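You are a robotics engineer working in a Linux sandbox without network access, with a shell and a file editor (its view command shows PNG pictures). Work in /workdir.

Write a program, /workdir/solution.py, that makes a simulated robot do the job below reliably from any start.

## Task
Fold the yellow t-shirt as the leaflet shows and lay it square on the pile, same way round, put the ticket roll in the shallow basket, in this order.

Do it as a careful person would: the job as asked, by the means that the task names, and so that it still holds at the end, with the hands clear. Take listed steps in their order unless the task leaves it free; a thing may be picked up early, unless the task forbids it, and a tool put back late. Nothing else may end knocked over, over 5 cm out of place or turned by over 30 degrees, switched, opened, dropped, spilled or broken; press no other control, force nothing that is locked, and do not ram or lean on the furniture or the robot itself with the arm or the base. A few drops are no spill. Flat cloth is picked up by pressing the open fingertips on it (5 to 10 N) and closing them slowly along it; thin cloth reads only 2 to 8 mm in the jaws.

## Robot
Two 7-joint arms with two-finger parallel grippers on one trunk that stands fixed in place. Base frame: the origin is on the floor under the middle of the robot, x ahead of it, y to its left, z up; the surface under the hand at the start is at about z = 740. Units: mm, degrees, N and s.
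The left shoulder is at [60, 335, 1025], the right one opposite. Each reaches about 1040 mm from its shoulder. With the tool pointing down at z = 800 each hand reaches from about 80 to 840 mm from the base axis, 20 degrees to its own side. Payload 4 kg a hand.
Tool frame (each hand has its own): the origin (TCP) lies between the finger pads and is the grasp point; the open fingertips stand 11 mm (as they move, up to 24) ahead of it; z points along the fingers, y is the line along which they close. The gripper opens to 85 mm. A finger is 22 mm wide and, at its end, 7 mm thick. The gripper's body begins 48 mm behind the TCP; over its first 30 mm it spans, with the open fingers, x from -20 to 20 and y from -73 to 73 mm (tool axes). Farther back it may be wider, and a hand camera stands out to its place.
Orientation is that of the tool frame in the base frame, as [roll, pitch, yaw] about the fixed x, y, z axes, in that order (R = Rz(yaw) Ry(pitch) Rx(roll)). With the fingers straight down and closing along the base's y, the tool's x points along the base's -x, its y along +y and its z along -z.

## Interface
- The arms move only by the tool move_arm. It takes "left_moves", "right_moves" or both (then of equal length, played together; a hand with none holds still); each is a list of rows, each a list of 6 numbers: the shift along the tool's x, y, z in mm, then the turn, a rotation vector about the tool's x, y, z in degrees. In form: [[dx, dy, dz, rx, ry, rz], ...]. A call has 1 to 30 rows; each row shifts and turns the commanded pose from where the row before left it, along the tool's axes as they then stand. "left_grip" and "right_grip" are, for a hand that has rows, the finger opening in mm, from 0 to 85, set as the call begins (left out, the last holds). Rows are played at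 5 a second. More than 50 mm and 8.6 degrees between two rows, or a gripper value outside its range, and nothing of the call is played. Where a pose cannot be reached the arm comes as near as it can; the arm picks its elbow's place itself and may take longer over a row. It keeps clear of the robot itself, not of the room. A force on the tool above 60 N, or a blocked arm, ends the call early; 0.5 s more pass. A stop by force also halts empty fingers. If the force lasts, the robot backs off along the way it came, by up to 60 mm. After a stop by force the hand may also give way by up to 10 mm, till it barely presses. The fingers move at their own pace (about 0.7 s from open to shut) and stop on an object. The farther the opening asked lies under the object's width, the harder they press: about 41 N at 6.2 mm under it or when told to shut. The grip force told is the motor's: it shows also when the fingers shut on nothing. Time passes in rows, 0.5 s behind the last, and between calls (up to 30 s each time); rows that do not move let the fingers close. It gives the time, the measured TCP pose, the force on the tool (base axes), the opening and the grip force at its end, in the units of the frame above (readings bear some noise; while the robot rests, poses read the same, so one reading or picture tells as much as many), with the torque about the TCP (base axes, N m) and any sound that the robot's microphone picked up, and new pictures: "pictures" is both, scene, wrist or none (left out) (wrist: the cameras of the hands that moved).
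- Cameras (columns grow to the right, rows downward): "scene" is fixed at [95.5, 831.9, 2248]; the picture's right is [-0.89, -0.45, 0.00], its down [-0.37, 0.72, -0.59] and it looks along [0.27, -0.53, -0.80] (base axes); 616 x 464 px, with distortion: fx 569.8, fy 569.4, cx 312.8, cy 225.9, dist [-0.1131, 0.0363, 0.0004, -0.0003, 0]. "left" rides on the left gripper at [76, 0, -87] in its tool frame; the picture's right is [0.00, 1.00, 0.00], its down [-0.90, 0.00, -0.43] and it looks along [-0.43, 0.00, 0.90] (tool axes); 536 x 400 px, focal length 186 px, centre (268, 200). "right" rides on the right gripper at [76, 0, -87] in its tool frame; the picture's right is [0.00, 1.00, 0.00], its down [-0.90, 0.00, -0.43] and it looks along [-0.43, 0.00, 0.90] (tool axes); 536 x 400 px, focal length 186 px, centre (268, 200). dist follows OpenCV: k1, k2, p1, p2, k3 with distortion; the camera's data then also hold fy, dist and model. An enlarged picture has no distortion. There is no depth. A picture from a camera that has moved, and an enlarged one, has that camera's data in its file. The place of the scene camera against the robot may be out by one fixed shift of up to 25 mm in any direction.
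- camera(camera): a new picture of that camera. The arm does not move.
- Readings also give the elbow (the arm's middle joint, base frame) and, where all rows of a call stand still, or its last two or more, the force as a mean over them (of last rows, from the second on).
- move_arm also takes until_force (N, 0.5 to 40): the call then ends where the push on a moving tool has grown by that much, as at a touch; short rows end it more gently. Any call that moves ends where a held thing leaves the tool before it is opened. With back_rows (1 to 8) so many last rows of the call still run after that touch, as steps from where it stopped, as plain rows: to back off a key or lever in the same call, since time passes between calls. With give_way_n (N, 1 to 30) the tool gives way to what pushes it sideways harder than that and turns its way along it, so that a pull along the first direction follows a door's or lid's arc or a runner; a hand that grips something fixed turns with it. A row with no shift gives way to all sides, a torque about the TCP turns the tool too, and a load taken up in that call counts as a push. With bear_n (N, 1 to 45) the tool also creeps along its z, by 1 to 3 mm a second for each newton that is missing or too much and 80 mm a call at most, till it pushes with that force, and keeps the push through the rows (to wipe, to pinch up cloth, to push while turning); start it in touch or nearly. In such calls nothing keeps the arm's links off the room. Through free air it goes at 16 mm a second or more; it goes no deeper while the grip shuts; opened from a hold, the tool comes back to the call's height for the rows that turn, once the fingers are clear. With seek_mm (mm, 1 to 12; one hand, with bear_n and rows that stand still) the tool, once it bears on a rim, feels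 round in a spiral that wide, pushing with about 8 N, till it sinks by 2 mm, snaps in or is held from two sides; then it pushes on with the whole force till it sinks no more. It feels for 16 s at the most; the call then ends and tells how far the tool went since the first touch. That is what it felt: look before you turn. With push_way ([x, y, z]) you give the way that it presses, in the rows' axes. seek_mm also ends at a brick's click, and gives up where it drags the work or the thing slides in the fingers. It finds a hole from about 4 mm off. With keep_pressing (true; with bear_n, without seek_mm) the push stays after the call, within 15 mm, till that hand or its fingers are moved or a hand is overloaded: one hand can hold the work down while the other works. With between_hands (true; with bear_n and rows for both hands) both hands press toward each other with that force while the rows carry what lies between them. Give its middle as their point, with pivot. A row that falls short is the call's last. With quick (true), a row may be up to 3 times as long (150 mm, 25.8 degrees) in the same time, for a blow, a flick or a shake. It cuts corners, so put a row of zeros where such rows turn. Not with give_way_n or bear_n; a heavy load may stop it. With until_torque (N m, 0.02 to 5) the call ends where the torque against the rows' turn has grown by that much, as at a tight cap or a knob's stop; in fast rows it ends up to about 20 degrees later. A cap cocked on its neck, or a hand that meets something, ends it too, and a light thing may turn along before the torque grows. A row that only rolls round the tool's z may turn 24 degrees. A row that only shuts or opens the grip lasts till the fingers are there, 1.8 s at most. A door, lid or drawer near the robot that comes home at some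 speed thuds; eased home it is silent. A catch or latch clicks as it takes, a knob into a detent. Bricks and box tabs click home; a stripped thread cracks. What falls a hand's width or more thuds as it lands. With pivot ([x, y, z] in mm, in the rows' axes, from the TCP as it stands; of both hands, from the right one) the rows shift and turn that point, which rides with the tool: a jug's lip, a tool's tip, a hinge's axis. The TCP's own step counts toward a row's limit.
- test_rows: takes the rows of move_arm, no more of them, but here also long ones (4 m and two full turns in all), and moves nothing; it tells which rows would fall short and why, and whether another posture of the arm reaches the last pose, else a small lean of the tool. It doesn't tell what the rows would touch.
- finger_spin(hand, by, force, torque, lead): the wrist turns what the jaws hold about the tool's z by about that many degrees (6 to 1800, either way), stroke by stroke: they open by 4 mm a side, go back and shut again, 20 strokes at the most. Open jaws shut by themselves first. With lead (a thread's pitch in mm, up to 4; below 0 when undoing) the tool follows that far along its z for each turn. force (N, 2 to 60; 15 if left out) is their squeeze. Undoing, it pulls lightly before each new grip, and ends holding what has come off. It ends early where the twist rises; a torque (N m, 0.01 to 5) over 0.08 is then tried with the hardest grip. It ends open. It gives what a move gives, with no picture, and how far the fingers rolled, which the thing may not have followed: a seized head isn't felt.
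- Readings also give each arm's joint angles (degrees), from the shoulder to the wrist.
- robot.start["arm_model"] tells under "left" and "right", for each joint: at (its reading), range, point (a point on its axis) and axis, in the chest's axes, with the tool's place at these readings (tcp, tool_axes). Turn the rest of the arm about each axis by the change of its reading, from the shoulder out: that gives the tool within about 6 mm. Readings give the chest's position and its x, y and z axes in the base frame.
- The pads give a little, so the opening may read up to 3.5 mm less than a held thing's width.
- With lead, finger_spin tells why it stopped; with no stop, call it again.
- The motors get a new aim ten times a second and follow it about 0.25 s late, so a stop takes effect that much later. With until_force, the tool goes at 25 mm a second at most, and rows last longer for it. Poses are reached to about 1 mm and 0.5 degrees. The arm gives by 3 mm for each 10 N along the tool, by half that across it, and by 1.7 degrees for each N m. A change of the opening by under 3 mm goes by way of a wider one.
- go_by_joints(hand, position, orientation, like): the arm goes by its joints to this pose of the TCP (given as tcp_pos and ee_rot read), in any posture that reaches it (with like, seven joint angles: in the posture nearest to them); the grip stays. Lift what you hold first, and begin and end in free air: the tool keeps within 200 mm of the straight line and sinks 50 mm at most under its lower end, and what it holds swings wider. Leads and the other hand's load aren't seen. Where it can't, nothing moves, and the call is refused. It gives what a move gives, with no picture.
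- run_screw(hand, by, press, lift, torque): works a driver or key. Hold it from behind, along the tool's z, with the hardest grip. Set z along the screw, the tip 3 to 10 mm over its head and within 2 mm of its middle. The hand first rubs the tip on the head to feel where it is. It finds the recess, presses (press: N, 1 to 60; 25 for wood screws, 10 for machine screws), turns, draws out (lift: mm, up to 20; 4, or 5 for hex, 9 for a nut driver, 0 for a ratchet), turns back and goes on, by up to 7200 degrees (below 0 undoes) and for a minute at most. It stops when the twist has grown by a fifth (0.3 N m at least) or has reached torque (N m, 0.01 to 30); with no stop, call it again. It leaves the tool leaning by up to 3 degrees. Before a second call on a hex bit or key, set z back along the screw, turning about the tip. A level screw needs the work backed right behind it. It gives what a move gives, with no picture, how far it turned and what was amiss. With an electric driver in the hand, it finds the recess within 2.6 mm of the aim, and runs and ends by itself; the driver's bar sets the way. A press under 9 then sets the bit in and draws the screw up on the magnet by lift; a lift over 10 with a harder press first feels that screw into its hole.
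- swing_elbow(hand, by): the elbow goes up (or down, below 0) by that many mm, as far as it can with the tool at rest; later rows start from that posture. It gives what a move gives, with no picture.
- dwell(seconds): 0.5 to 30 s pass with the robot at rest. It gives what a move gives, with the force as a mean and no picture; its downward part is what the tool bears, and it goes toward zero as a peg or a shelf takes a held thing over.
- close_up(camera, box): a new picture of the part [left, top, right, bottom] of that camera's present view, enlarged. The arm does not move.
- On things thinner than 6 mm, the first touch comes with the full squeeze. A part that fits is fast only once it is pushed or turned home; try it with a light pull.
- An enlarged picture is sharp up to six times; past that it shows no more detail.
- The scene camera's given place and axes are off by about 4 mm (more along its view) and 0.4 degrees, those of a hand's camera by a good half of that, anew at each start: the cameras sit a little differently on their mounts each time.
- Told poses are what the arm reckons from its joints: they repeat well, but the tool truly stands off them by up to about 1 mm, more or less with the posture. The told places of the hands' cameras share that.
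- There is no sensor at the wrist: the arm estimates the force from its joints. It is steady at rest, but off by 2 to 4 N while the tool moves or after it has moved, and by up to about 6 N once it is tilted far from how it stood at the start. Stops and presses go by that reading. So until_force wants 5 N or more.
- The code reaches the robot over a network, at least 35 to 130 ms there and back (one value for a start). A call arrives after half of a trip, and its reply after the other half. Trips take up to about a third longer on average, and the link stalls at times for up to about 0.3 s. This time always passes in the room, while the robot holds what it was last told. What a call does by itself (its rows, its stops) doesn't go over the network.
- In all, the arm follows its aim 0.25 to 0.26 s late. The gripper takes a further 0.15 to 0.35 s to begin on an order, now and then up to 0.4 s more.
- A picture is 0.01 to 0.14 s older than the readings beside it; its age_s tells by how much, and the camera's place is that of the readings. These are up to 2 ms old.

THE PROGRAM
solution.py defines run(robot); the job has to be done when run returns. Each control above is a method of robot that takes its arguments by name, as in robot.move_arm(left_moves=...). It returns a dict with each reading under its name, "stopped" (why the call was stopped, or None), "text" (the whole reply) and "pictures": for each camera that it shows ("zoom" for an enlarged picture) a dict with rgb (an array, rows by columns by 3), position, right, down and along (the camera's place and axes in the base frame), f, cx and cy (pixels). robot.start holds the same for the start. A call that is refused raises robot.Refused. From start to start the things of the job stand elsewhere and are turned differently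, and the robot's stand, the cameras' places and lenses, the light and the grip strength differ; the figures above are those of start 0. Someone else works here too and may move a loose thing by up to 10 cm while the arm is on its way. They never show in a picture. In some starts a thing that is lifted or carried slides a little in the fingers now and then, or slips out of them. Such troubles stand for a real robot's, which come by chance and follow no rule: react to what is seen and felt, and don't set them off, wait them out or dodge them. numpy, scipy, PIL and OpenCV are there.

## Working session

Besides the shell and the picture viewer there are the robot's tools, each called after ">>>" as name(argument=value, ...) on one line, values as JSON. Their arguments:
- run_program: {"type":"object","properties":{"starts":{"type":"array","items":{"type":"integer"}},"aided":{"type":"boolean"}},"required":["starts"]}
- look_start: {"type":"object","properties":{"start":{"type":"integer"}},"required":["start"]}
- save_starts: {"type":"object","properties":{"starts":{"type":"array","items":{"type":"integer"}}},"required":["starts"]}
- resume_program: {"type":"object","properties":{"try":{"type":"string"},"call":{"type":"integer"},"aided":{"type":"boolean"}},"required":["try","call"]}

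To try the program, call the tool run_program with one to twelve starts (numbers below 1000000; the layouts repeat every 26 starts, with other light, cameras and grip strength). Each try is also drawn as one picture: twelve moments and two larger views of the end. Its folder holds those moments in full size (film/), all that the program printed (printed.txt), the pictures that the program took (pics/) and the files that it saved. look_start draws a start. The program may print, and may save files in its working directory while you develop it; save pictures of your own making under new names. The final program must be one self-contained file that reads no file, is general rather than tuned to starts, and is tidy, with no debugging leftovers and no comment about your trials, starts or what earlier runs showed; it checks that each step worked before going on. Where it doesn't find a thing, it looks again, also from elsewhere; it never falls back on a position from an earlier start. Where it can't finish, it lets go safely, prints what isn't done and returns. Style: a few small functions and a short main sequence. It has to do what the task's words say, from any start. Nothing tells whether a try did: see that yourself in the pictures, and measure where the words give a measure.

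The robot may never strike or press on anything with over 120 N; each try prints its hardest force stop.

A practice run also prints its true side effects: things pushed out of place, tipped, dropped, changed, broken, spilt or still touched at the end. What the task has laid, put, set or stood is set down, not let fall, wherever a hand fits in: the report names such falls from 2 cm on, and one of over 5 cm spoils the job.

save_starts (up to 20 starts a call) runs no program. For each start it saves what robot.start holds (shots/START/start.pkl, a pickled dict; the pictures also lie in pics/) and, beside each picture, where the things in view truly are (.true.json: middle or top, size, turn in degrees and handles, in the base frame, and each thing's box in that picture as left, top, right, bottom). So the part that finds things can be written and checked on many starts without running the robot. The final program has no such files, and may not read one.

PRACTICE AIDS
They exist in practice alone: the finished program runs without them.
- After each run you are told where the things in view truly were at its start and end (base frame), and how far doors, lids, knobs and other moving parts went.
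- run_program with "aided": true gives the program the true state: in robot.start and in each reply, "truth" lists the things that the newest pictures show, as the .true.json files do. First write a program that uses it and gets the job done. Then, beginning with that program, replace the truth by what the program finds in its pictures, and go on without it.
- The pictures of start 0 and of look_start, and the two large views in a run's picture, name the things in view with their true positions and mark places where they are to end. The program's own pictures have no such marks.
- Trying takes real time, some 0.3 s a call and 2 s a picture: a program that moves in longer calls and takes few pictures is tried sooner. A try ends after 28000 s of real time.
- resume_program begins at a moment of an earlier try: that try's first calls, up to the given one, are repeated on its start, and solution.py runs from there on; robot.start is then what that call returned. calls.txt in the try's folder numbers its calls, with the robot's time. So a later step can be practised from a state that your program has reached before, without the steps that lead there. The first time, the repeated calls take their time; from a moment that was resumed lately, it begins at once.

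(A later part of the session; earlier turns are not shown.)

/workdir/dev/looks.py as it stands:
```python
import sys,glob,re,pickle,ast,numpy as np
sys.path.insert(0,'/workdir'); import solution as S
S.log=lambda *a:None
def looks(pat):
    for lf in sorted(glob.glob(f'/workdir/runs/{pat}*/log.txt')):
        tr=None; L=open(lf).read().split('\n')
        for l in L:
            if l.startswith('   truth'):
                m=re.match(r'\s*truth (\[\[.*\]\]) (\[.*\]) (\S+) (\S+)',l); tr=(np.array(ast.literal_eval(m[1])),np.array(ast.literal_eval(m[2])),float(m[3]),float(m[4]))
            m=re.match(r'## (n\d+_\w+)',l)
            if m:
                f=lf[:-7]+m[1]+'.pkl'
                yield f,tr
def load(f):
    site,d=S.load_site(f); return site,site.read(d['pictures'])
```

```bash
cd /workdir; ./sm 021; for s in 0 12 15 21 5 9; do echo -n "$s: "; grep -h '## span' runs/021_start$s/log.txt | awk '{printf "%d ", $3}'; echo; done; K=$(for s in 0 12 15 21 5 9; do ls runs/021_start$s/n*.pkl | head -8 | sed "s/.*\/n\([0-9]*\)_.*/$s:\1/"; done); R=280 python3 dev/tv.py 8 245 021 $K
```

```text
== start0
!! MISHAP the shirt does not lie free on the table
30 fold_and_stack>lower>release left  row 2 row 2: joint 6 at its end 1 is at the shoulder; short by 8.0 mm and 0.0 degrees
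31 lower>release left  row 1 row 1: joint 6 at its end 1 is at the shoulder; short by 21.0 mm and 0.0 degrees
32 release left  row 1 row 1: joint 6 at its end 1 is at the shoulder; short by 19.0 mm and 0.0 degrees
!! MISHAP the fingers did not get hold of the cloth
== start12
n071_spread hem 5.3,fit: 9.5,[380,-224,6.9]
open 6360 1616 [-23.2 -2.8]
n082_side fit: 8.0,[381,-234,11. ]
n091_box box: [608,-188,4.6],[417,192],bulge: 16,dent: 18
slid [3. 0.2] pull 18.4
n106_box box: [510,-189,6.2],[212,191],bulge: 12,dent: 18
n117_pile pile: [573,-638,198 ],[218,179],overhang: 31,printed: 1772,None,at: [-6.8,-12.5],ext: [-121,-98.5,94.,110,-96.3,-80.1,10
== start15
== start21
!! MISHAP the shirt does not lie free on the table
31 fold_and_stack>lower>release left  row 3 row 3: joint 6 at its end 1 is at the shoulder; short by 6.0 mm and 0.0 degrees
!! MISHAP the fingers did not get hold of the cloth
!! MISHAP the cloth slipped or the hands were stopped
96 bare_the_hem>pinch>press left  row 9 row 9: the arm would meet the other arm; short by 31.0 mm and 2.0 degrees
97 pinch>press left  row 1 row 1: the arm would meet the other arm; short by 31.0 mm and 1.0 degrees
98 press left  row 1 row 1: the arm would meet the other arm; short by 37.0 mm and 2.0 degrees
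!! MISHAP the hands were stopped on their way to the cloth
107 draw_over_edge>hold_up>carry stopped in row 4 left hand: the held thing left the tool; the commanded pose is now the measured 
!! MISHAP the cloth slipped or the hands were stopped
== start5
!! MISHAP the shirt does not lie free on the table
33 fold_and_stack>lower>release left  row 3 row 3: joint 6 at its end 1 is at the shoulder; short by 21.0 mm and 1.0 degrees
!! MISHAP the fingers did not get hold of the cloth
63 bare_the_hem>pinch>press left  row 9 row 9: the arm would meet the other arm; short by 33.0 mm and 3.0 degrees
64 pinch>press left  row 1 row 1: the arm would meet the other arm; short by 33.0 mm and 3.0 degrees
65 press left  row 1 row 1: the arm would meet the other arm; short by 26.0 mm and 1.0 degrees
!! MISHAP the hands were stopped on their way to the cloth
== start9
!! MISHAP the shirt does not lie free on the table
32 fold_and_stack>lower>release left  row 3 row 3: joint 6 at its end 1 is at the shoulder; short by 44.0 mm and 0.0 degrees
33 lower>release left  row 1 row 1: joint 6 at its end 1 is at the shoulder; short by 32.0 mm and 2.0 degrees
34 release left  row 1 row 1: joint 6 at its end 1 is at the shoulder; short by 30.0 mm and 2.0 degrees
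!! MISHAP the fingers did not get hold of the cloth
n088_spread hem 7.6,fit: 11.9,[277,-243,-3.6]
n101_spread hem 10.8,fit: 9.1,[276,-198,-10.2]
open 11308 0.0 [10. -4.4]
n115_spread hem 8.4,fit: 9.9,[275,-204,-9. ]
open 11900 120 [12.8 -2. ]
n128_spread hem 39.6,fit: 11.7,[271,-172,-12.3]
!! MISHAP the shirt does not lie flat
0: 367 335 419 449 480 387 422 
12: 388 321 290 296 
15: 298 327 348 509 492 346 509 469 
21: 420 415 312 423 406 311 340 
5: 372 510 428 308 456 473 284 448 
9: 381 353 290 290 290 285 510 370 Traceback (most recent call last):
  File "/workdir/dev/tv.py", line 11, in <module>
    site,seen=load(f); pics=pickle.load(open(f,'rb'))['pictures']; R=int(os.environ.get('R',240))
              ~~~~^^^
  File "/workdir/dev/looks.py", line 15, in load
    site,d=S.load_site(f); return site,site.read(d['pictures'])
                                       ~~~~~~~~~^^^^^^^^^^^^^^^
  File "/workdir/solution.py", line 606, in read
    raise NotOnTable("the shirt does not lie free on the table")
solution.NotOnTable: the shirt does not lie free on the table
```

View /workdir/pics/m.png

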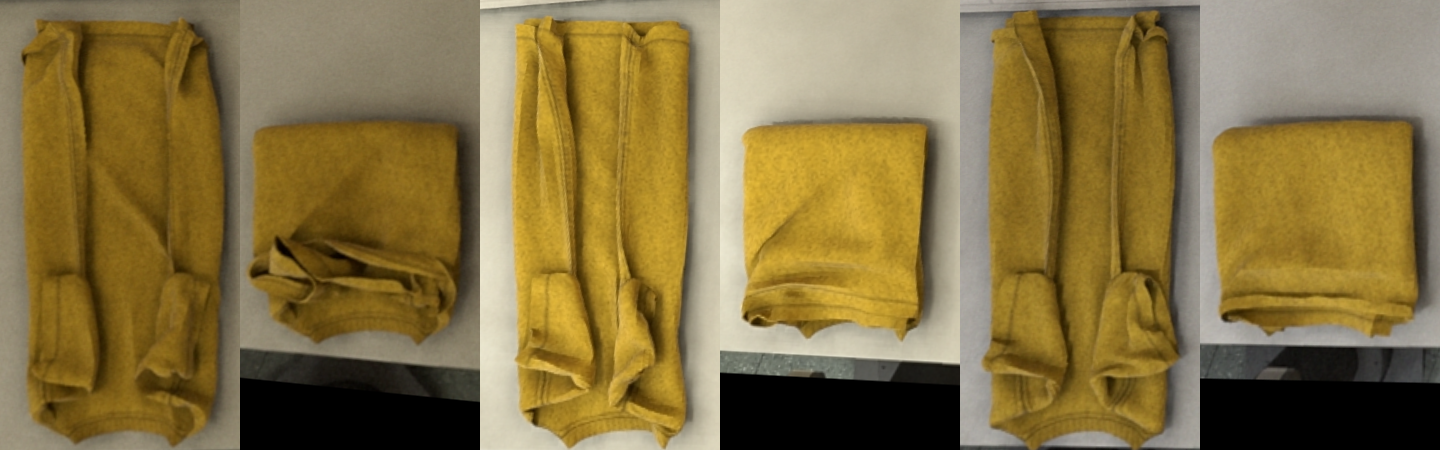

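```bash
cd /workdir; for s in 0 12 15 21 5 9; do echo == $s; grep -A1 -m2 -e 'hoist>carry' -e 'hand_over>carry' runs/021_start$s/log.txt | grep -v '^--' | sed 's/  */ /g; s/\[ /[/g; s/, /,/g; s/\.0//g' | cut -c1-130; done; K=$(for s in 0 12 15 21 5 9; do (ls runs/021_start$s/n*bare.pkl runs/021_start$s/n*spread.pkl 2>/dev/null) | sort| head -8 | sed "s/.*\/n\([0-9]*\)_.*/$s:\1/"; done); R=280 python3 dev/tv.py 8 245 021 $K && echo ok
```

```text
== 0
21 [282|40.5] hand_over>hoist>carry l[482 -30 1231][-90 21 -24] F[0 0 -1] w7.2 
 truth [[461,-41,813],[482,12,969],[489,-28,1208],[538,-29,894]] [505,-31,1145] 09 1246
26 [547|54.1] take_from_basket>hand_over>carry r[460 -464 1012][-90 0 9] F[-1 0 1] w6.1 
 truth [[424,-324,744],[514,-421,812],[455,-434,1007],[513,-423,791]] [473,-463,964] 0.13 1068
== 12
23 [239|39] hand_over>hoist>carry l[481 -39 1231][-90 21 -24] F[0 -1 -1] w4.4 
 truth [[452,-57,767],[538,-45,913],[494,-47,1201],[432,-60,834]] [464,4,1077] 0.1 1241
28 [475|53.7] take_from_basket>hand_over>carry r[641 -473 1014][-90 0 9] F[-1 -2 0] w6.8 
 truth [[563,-338,750],[688,-506,762],[657,-451,1008],[525,-416,750]] [686,-475,900] 0.16 1054
== 15
25 [259|40.3] hand_over>hoist>carry l[482 384 1232][-90 21 -24] F[-3 1 1] w4.8 
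 truth [[477,325,808],[489,388,958],[496,380,1202],[442,316,840]] [445,404,1074] 0.11 1242
30 [456|52.1] take_from_basket>hand_over>carry r[447 -49 1013][-90 0 9] F[-1 1 1] w6.3 
 truth [[463,95,742],[442,-4,810],[463,-27,1012],[404,19,741]] [466,-27,909] 0.17 1062
== 21
22 [278|35] hand_over>hoist>carry l[481 160 1230][-90 21 -24] F[2 0 0] w6.8 
 truth [[469,164,818],[469,190,973],[490,157,1209],[503,96,900]] [512,116,1155] 08 1250
27 [536|47.7] take_from_basket>hand_over>carry r[493 -274 1014][-90 0 9] F[-1 1 0] w7.3 
 truth [[555,-153,742],[464,-262,821],[506,-244,1019],[480,-230,783]] [487,-323,996] 0.15 1064
== 5
24 [260|38.2] hand_over>hoist>carry l[480 -106 1233][90 21 -24] F[-2 0 1] w6.5 
 truth [[471,-151,812],[546,-214,973],[489,-112,1210],[505,-207,904]] [501,-159,1153] 08 1254
29 [522|51.2] take_from_basket>hand_over>carry r[592 -540 1014][-90 0 9] F[1 0 -1] w6.5 
 truth [[565,-381,743],[665,-538,821],[614,-508,1008],[536,-491,783]] [580,-586,985] 0.16 1065
== 9
23 [227|37.9] hand_over>hoist>carry l[482 -96 1233][-90 21 -24] F[-1 2 -2] w6.9 
 truth [[472,-159,817],[477,-80,967],[492,-101,1206],[529,-189,884]] [533,-142,1133] 09 1248
28 [480|52.2] take_from_basket>hand_over>carry r[533 -530 1014][-90 0 9] F[1 1 -1] w6.9 
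 truth [[495,-371,744],[533,-467,813],[542,-510,1013],[558,-500,788]] [577,-552,992] 0.16 1066
ok
```

View /workdir/pics/m.png

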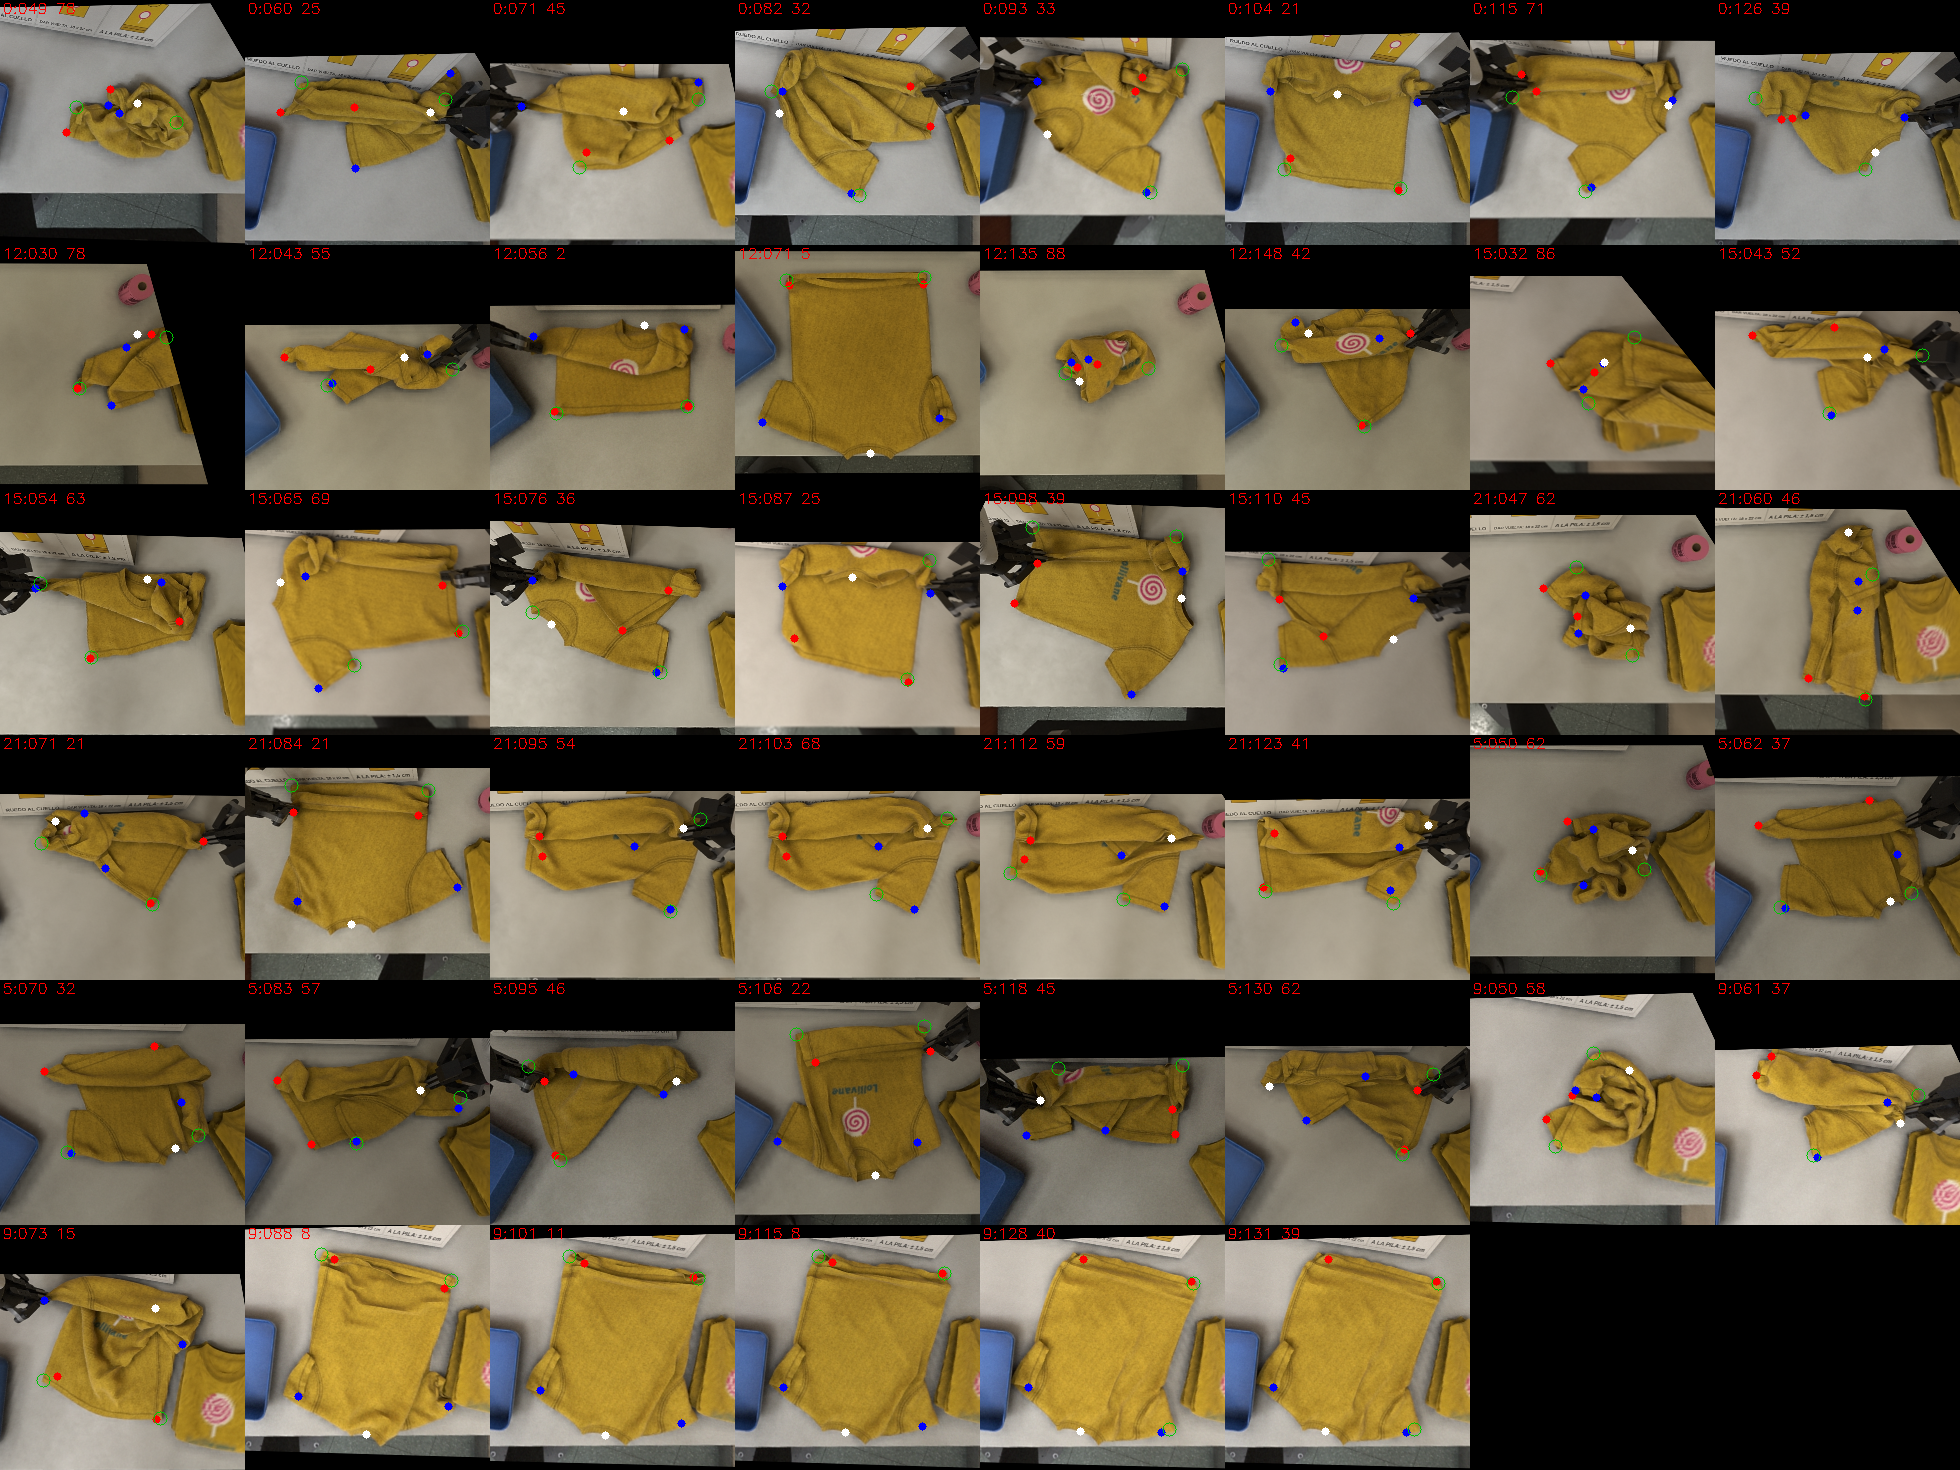

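```bash
cd /workdir; python3 - <<'E'
import cv2,numpy as np,pickle,sys
sys.path.insert(0,'.'); import solution
R=lambda f:cv2.imread('runs/021_start'+f+'.png')
a=np.hstack([cv2.resize(R(f)[:,60:620],(480,446)) for f in('9/n088_spread','9/n101_spread','9/n128_spread','12/n071_spread')])
P=lambda f,i:pickle.load(open(f'runs/021_start12/{f}.pkl','rb'))['pictures'][i]['rgb'][...,::-1]
b=np.hstack([cv2.resize(P(f,i),(480,358)) for f,i in(('n082_side',1),('n091_box',1),('n106_box',1),('n117_pile',0))])
cv2.imwrite('pics/m.png',np.vstack([a,b]))
E
./lg 021_start12 109 118 150
```

```text
109 [2186|239] pinch>press l[595 -85 789][-84 5 -44] F[0 -1 1] w36.8 r[618 -258 790][-84 1 0] F[1 -1 0] w36.0 
 truth [[426,-144,767],[476,-227,777],[465,-227,765],[465,-102,749]] [403,-202,742] 0.29 787.0
110 [2195|240] pinch>press l[596 -85 775][-84 5 -43] F[-1 1 13] w36.8 r[619 -258 772][-84 1 0] F[1 -2 7] w36.4 
 truth [[427,-143,767],[477,-226,777],[466,-226,765],[466,-101,749]] [403,-201,742] 0.29 788.0
111 [2216|241.6] pinch>grip l[596 -85 775][-84 6 -43] F[-1 0 12] w4.0 r[620 -257 773][-84 1 0] F[2 0 8] w3.6 
 truth [[437,-134,767],[484,-225,775],[473,-227,764],[475,-98,749]] [411,-199,742] 0.29 789.0
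112 [2306|249.4] lay_on_pile>carry l[586 -529 924][-72 37 -63] F[-1 -1 1] w4.0 r[639 -698 945][-72 15 0] F[1 0 4] w3.2 GUARD 5
 truth [[627,-552,789],[638,-730,759],[660,-695,782],[627,-541,785]] [709,-598,741] 0.2 934.0
113 [2336|251.4] lay_on_pile>carry l[460 -570 812][-72 24 -63] F[0 2 3] w4.0 r[509 -740 822][-72 15 0] F[2 -2 1] w3.2 
 truth [[600,-561,792],[633,-730,748],[654,-697,783],[600,-549,790]] [688,-598,768] 0.32 819.0
114 [2354|252.9] release>grip l[458 -570 808][-72 24 -63] F[-1 0 0] w36.0 r[510 -741 826][-72 15 0] F[0 -3 2] w36.4 
 truth [[601,-561,792],[633,-730,748],[653,-697,783],[601,-549,789]] [686,-599,764] 0.32 819.0
115 [2367|254.3] lay_on_pile>release l[424 -548 891][-72 24 -63] F[-1 -1 0] w36.0 r[477 -744 926][-72 15 0] F[-1 -2 0] w36.4 
116 [2370|257.8] lies_on_pile>stand l[434 -7 1115][0 0 0] F[0 -2 0] w85.2 r[509 -640 1056][0 0 0] F[-1 -3 -1] w85.2 
## n117_pile area 43488.0 {'pile': (([573. ,-638.6,198. ]),([218.8,179.9])),'overhang': 31,'printed': (1772,None),'at': ([-6.8,-12.5]),'ext': ([-121.7
118 [2374|260.1] stand_aside>stand l[434 303 1116][0 0 0] F[0 -1 2] w85.2 
```

View /workdir/pics/m.png

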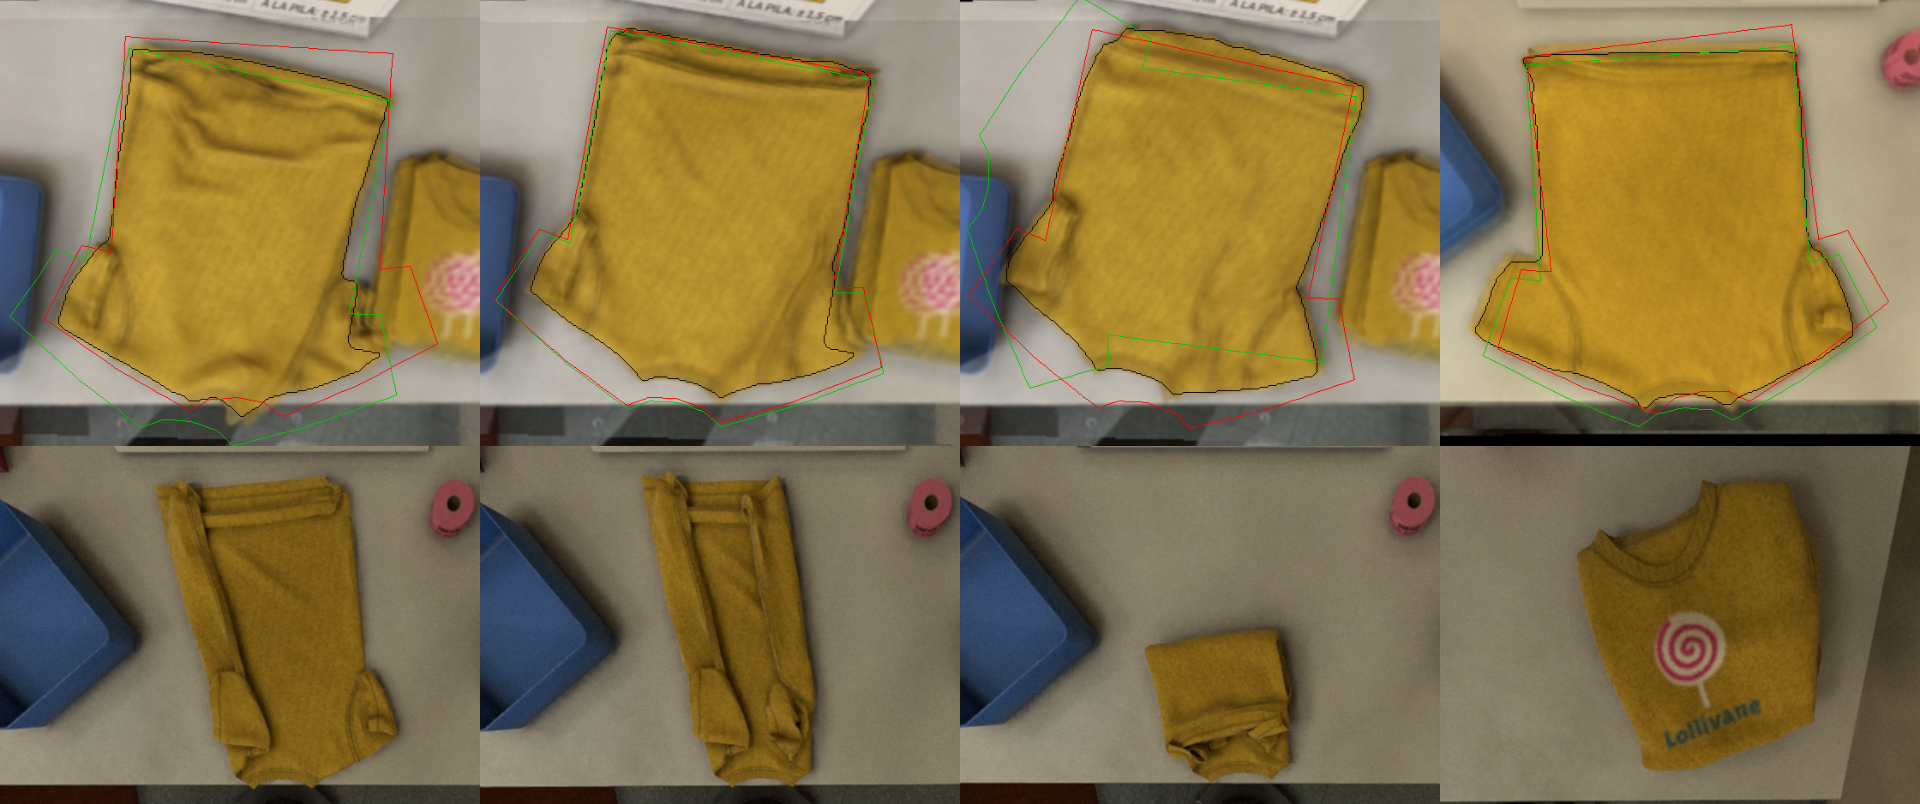

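```bash
cd /workdir && wc -l src/* && cat src/10_head.py src/20_arms.py
```

```text
   63 src/10_head.py
  193 src/20_arms.py
  155 src/30_plan.py
   98 src/40_shirt.py
  104 src/50_site.py
  238 src/60_spread.py
  150 src/70_fold.py
   70 src/80_roll.py
   16 src/90_main.py
   77 src/99_dev.py
 1164 total
"""Fold the yellow t-shirt as the leaflet shows, lay it on the pile, then put the ticket roll in the basket.

Lengths are in mm and angles in degrees. Pictures are redrawn as plans of the table, seen from above.
"""
from contextlib import suppress
from itertools import combinations, permutations, product
from types import SimpleNamespace

import cv2
import numpy as np
from scipy.ndimage import maximum_filter1d, uniform_filter1d
from scipy.spatial.distance import cdist
from scipy.spatial.transform import Rotation

TABLE = 740.0
HANDS = ("left", "right")
SIDE = {"left": 1, "right": -1}
OTHER = {"left": "right", "right": "left"}


class Trouble(Exception):
    """The job cannot go on."""


class Mishap(Trouble):
    """A step went wrong; the shirt has to be spread out again."""


class NotOnTable(Mishap):
    """The shirt is not to be seen where it is spread out."""


class OutOfReach(Mishap):
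    def __init__(self, hand):
        super().__init__(f"a place is out of the {hand} hand's reach")
        self.hand = hand


def unit(vector):
    return np.asarray(vector, float) / max(np.linalg.norm(vector), 1e-9)


def heading(angle):
    return np.array([np.cos(np.radians(angle)), np.sin(np.radians(angle))])


def angle_of(vector):
    return np.degrees(np.arctan2(vector[1], vector[0]))


def wrap(angle, period=360):
    return (angle + period / 2) % period - period / 2


def to_table(frame, points):
    """Table coordinates of points given as (along, across) in a frame (x, y, angle)."""
    return frame[:2] + np.asarray(points, float) @ [heading(frame[2]), heading(frame[2] + 90)]


def to_frame(frame, points):
    return (np.asarray(points, float) - frame[:2]) @ np.transpose([heading(frame[2]), heading(frame[2] + 90)])


# ---------------------------------------------------------------- the arms
# A pose is (x, y, z, yaw, lean x, lean y): the shut fingertips, with z counted from the table,
# the way the camera side faces, and how far the fingers lean from straight down toward x and y.

SHOULDER = {hand: np.array([60, 335 * SIDE[hand], 1025 - TABLE]) for hand in HANDS}
UPPER_ARM, FOREARM, WRIST_TO_TIP, TCP_TO_TIP = 421, 314, 334, 24
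EASY_POSTURE = [0, 20, 0, 85, 0, 75, 0]
UP = np.array([0, 0, 1, 0, 0, 0])
LEANS = np.array([(x, y) for x in range(-81, 82, 3) for y in range(-81, 82, 3) if x * x + y * y < 82 ** 2], float)
GIRTH = np.array([22, 50, 55, 48, 48, 48, 30, 38, 45, 45, 45, 52, 50, 50, 50])

HAND_SHAPE = np.array([(x * thick, y * wide, -back) for x in (-1, 1) for y in (-1, 0, 1) for back, thick, wide in
                       [(0, 11, 25), (20, 11, 30), (40, 14, 38), (55, 20, 54), (90, 20, 70), (105, 38, 45)]]
                      + [(x, y, -100) for x in (60, 96) for y in (-25, 25)])
OVER_TABLE = np.where(HAND_SHAPE[:, 2] < -30, 12, -50)


def rotation(poses):
    poses = np.asarray(poses, float)
    zero = 0 * poses[..., 3]
    lean = Rotation.from_rotvec(np.stack([poses[..., 5], -poses[..., 4], zero], -1), degrees=True)
    return lean * Rotation.from_euler("xyz", np.stack([zero + 180, zero, poses[..., 3]], -1), degrees=True)


def arm_shape(hand, poses):
    """For each pose, how the arm strains to reach it with its elbow up (inf if it cannot), and points along the arm (see GIRTH)."""
    axes = rotation(poses).as_matrix()
    tip, side, along, shoulder = poses[:, :3], axes[..., 0], axes[..., 2], SHOULDER[hand]
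    wrist = tip - WRIST_TO_TIP * along
    span = np.linalg.norm(wrist - shoulder, axis=1, keepdims=True)
    out = (wrist - shoulder) / span
    up = ([0, 0, 1] - out * out[:, 2:]) / np.sqrt(1.0001 - out[:, 2:] ** 2)
    ahead = (span ** 2 + UPPER_ARM ** 2 - FOREARM ** 2) / (2 * span)
    elbow = shoulder + ahead * out + np.sqrt(np.maximum(UPPER_ARM ** 2 - ahead ** 2, 0)) * up
    forearm = (wrist - elbow) / FOREARM
    bend = np.sum(forearm * along, 1)
    twist = np.sum(forearm * side, 1) / np.sqrt(1.0001 - np.minimum(bend ** 2, 1))
    reached = ((span[:, 0] > 305) & (span[:, 0] < 729) & (bend > -0.28) & (twist > -0.85) & (out[:, 2] < 0.93)
               & (wrist[:, 0] > 185) & (abs(poses[:, 3] - angle_of(out.T)) < 165) & (abs(poses[:, 3]) <= 150))
    points = ([tip - back * along for back in (15, 70, 130, 200, 270, WRIST_TO_TIP)]
              + [tip - 115 * along + 75 * side, tip - 185 * along + 55 * side]
              + [wrist + part * (elbow - wrist) for part in (0.25, 0.5, 0.75, 1)]
              + [elbow + part * (shoulder - elbow) for part in (0.2, 0.4, 0.6)])
    strain = 2 * np.maximum(span[:, 0] - 705, 0) + 2 * np.maximum(np.hypot(*poses[:, 4:].T) - 66, 0)
    return np.where(reached, strain, np.inf), np.stack(points, 1)


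def too_low(poses, relief):
    """By how much the hand would have to rise from each pose to clear the things on the table."""
    points = poses[:, None, :3] + HAND_SHAPE @ rotation(poses).inv().as_matrix()
    return np.maximum(np.maximum(sample(relief, points[..., :2]), OVER_TABLE) - points[..., 2], 0).max(1)


def options(hand, tip, yaws, lean=(0, 0), swivel=0, level=False, relief=None):
    """Reachable poses at a point, the nearest to one of the yaws and to the lean first, with their cost and arm points.

    Level poses keep both fingertips at one height, as a pinch needs.
    """
    rows = []
    for yaw, turn in product(yaws, range(-swivel, swivel + 1, 15)):
        leans = np.outer(range(-54, 55, 3), heading(yaw + turn)) if level else LEANS
        rows += [(yaw + turn, *each, 0.8 * abs(turn) + 0.05 * abs(yaw)) for each in leans.tolist()]
    poses = np.c_[np.tile(tip, (len(rows), 1)), np.array(rows)[:, :3]]
    cost = np.array(rows)[:, 3] + np.linalg.norm(poses[:, 4:] - lean, axis=1)
    if relief is not None:
        cost += 8 * too_low(poses, relief)
    strain, points = arm_shape(hand, poses)
    cost += strain
    order = np.argsort(cost, kind="stable")[:np.isfinite(cost).sum()]
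    if not len(order):
        raise OutOfReach(hand)
    order = order[np.unique(np.geomspace(1, len(order), 130).astype(int)) - 1]
    return poses[order], cost[order], points[order]


def choose(choices):
    """One pose for each hand out of its options: the best that keep the arms clear of each other."""
    if len(choices) == 1:
        return {hand: poses[0] for hand, (poses, _, _) in choices.items()}
    (poses_l, cost_l, points_l), (poses_r, cost_r, points_r) = choices["left"], choices["right"]
    gaps = cdist(points_l.reshape(-1, 3), points_r.reshape(-1, 3)).reshape(len(poses_l), len(GIRTH), len(poses_r), -1)
    gap = (gaps - GIRTH - GIRTH[:, None, None]).min((1, 3))
    left, right = np.unravel_index(np.argmin(cost_l[:, None] + cost_r + 3 * np.maximum(35 - gap, 0)), gap.shape)
    if gap[left, right] < -8:
        raise Mishap("the arms would meet")
    return {"left": poses_l[left], "right": poses_r[right]}


def shifted(poses, x=0, y=0, z=0):
    return {hand: pose + [x, y, z, 0, 0, 0] for hand, pose in poses.items()}


def raised(poses, by):
    """The poses higher up and a little nearer to the robot, so that they stay within reach."""
    return shifted(poses, x=-0.2 * by, z=by)


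class Arms:
    """Moves the hands through poses and takes pictures with their cameras."""

    def __init__(self, robot):
        self.robot, self.reply = robot, robot.start
        self.pose = {hand: self.measured(hand) for hand in HANDS}
        self.relief = np.full(GRID.shape[:2], -50.0)
        self.opening = {hand: self.width(hand) for hand in HANDS}

    def measured(self, hand):
        turn = Rotation.from_euler("xyz", self.reply[hand + "_ee_rot"], degrees=True)
        along = turn.apply([0, 0, 1])
        tip = np.array(self.reply[hand + "_tcp_pos"]) + TCP_TO_TIP * along - [0, 0, TABLE]
        pose = np.array([*tip, 0, *unit(along[:2]) * np.degrees(np.arccos(np.clip(-along[2], -1, 1)))])
        yaw = -angle_of((rotation(pose).inv() * turn).apply([1, 0, 0]))
        wound = angle_of(tip - SHOULDER[hand]) - SIDE[hand] * self.reply[hand + "_joint angles"][6]
        pose[3] = wound + wrap(yaw - wound)
        return pose

    def width(self, hand):
        return self.reply[hand + "_grip_width"]

    def push(self, hand):
        return self.reply[hand + "_ft_force"][2]

    def steps(self, stops, length):
        """Short steps in straight lines from where the hands are through the stops."""
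        steps = [{hand: self.pose[hand] for hand in stops[0]}]
        for stop in stops:
            changes = np.array([stop[hand] - steps[-1][hand] for hand in stop]).reshape(-1, 2, 3)
            count = int(np.max(np.linalg.norm(changes, axis=2) / [length, 7.4])) + 1
            lines = [np.linspace(steps[-1][hand], stop[hand], count + 1)[1:] for hand in stop]
            steps += [dict(zip(stop, poses)) for poses in zip(*lines)]
        return steps[1:]

    def rows(self, hand, steps):
        poses = np.array([self.pose[hand]] + [step[hand] for step in steps])
        turns = rotation(poses)
        shifts = np.diff(poses[:, :3] - turns.apply([0, 0, TCP_TO_TIP]), axis=0)
        return np.c_[turns[:-1].inv().apply(shifts), (turns[:-1].inv() * turns[1:]).as_rotvec(degrees=True)].tolist()

    def move(self, *stops, step=45, opening=None, tries=3, **settings):
        """Go through the stops, each {hand: pose}, rising over things in the way. False if the hands did not get there."""
        hands = list(stops[0])
        DEV.lifted = max(too_low(pose[None], self.relief)[0] for each in self.steps(stops, step) for pose in each.values())  # DEV
        steps = self.steps([{hand: pose + UP * too_low(pose[None], self.relief) for hand, pose in each.items()}
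                            for each in self.steps(stops, step)], 46)
        if opening is not None:
            self.opening.update(dict.fromkeys(hands, opening))
            settings.update({hand + "_grip": float(opening) for hand in hands})
        self.reply = self.robot.move_arm(**{hand + "_moves": self.rows(hand, steps[:30]) for hand in hands}, **settings)
        reached = {hand: self.measured(hand) for hand in hands}
        short = [max(abs(reached[hand] - each[hand]).max() for hand in hands) for each in steps[:30]]
        astray = self.reply["stopped"] or short[-1] > 12 or "out of reach" in self.reply["text"]
        self.pose.update(reached if astray else steps[:30][-1])
        if self.reply["stopped"]:
            return False
        if short[-1] > 20:
            return tries > 1 and self.move(*steps[np.argmin(short) + 1:] or steps[-1:], tries=tries - 1, **settings)
        return len(steps) <= 30 or self.move(*steps[30:], tries=tries, **settings)

    def stand(self, poses):
        """Bring empty hands to poses high over the table, and unwind an arm that has got twisted."""
        self.move(poses, opening=85)
        for hand, pose in poses.items():
            joints = np.array(self.reply[hand + "_joint angles"])
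            if (abs(joints[[0, 2, 4]]).max() > 115 or joints[5] < 0) and self.pose[hand][2] > 200:
                log("!! unwind", hand, joints)  # DEV
                turn = rotation(pose)
                with suppress(self.robot.Refused):
                    self.reply = self.robot.go_by_joints(
                        hand=hand, position=(pose[:3] + [0, 0, TABLE] - turn.apply([0, 0, TCP_TO_TIP])).tolist(),
                        orientation=turn.as_euler("xyz", degrees=True).tolist(), like=EASY_POSTURE)
                self.pose[hand] = self.measured(hand)

    def grip(self, hands, width, rows=2):
        """Set the opening; a tilted hand rises as it opens, so that its lower finger does not dig in."""
        rise = {hand: 0.1 + max(width - self.width(hand), 0) / 2 * abs(rotation(self.pose[hand]).as_matrix()[2, 1]) for hand in hands}
        creep = [{hand: self.pose[hand] + UP * rise[hand] * (i + 1) / rows for hand in hands} for i in range(rows)]
        return self.move(*creep, opening=width)

    def picture(self, hand, region=None):
        """A picture from a hand's camera, enlarged to the given points of the table if there are any."""
        if region is None:
            return self.robot.camera(camera=hand)["pictures"][hand]
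        first = self.robot.start["pictures"][hand]
        began = Rotation.from_euler("xyz", self.robot.start[hand + "_ee_rot"], degrees=True)
        turn = rotation(self.pose[hand])
        in_tool = turn.inv().apply(np.c_[region, np.zeros(len(region))] - self.pose[hand][:3]) + [0, 0, TCP_TO_TIP]
        rays = began.apply(in_tool) + self.robot.start[hand + "_tcp_pos"] - first["position"]
        pixels = rays @ np.transpose([first["right"], first["down"]]) / np.maximum(rays @ first["along"], 1)[:, None]
        pixels = np.clip(pixels * first["f"] + [first["cx"], first["cy"]], 0, [first["rgb"].shape[1], 228])
        box = [int(value) for value in (*pixels.min(0), *pixels.max(0))]
        return self.robot.close_up(camera=hand, box=box)["pictures"]["zoom"]
```

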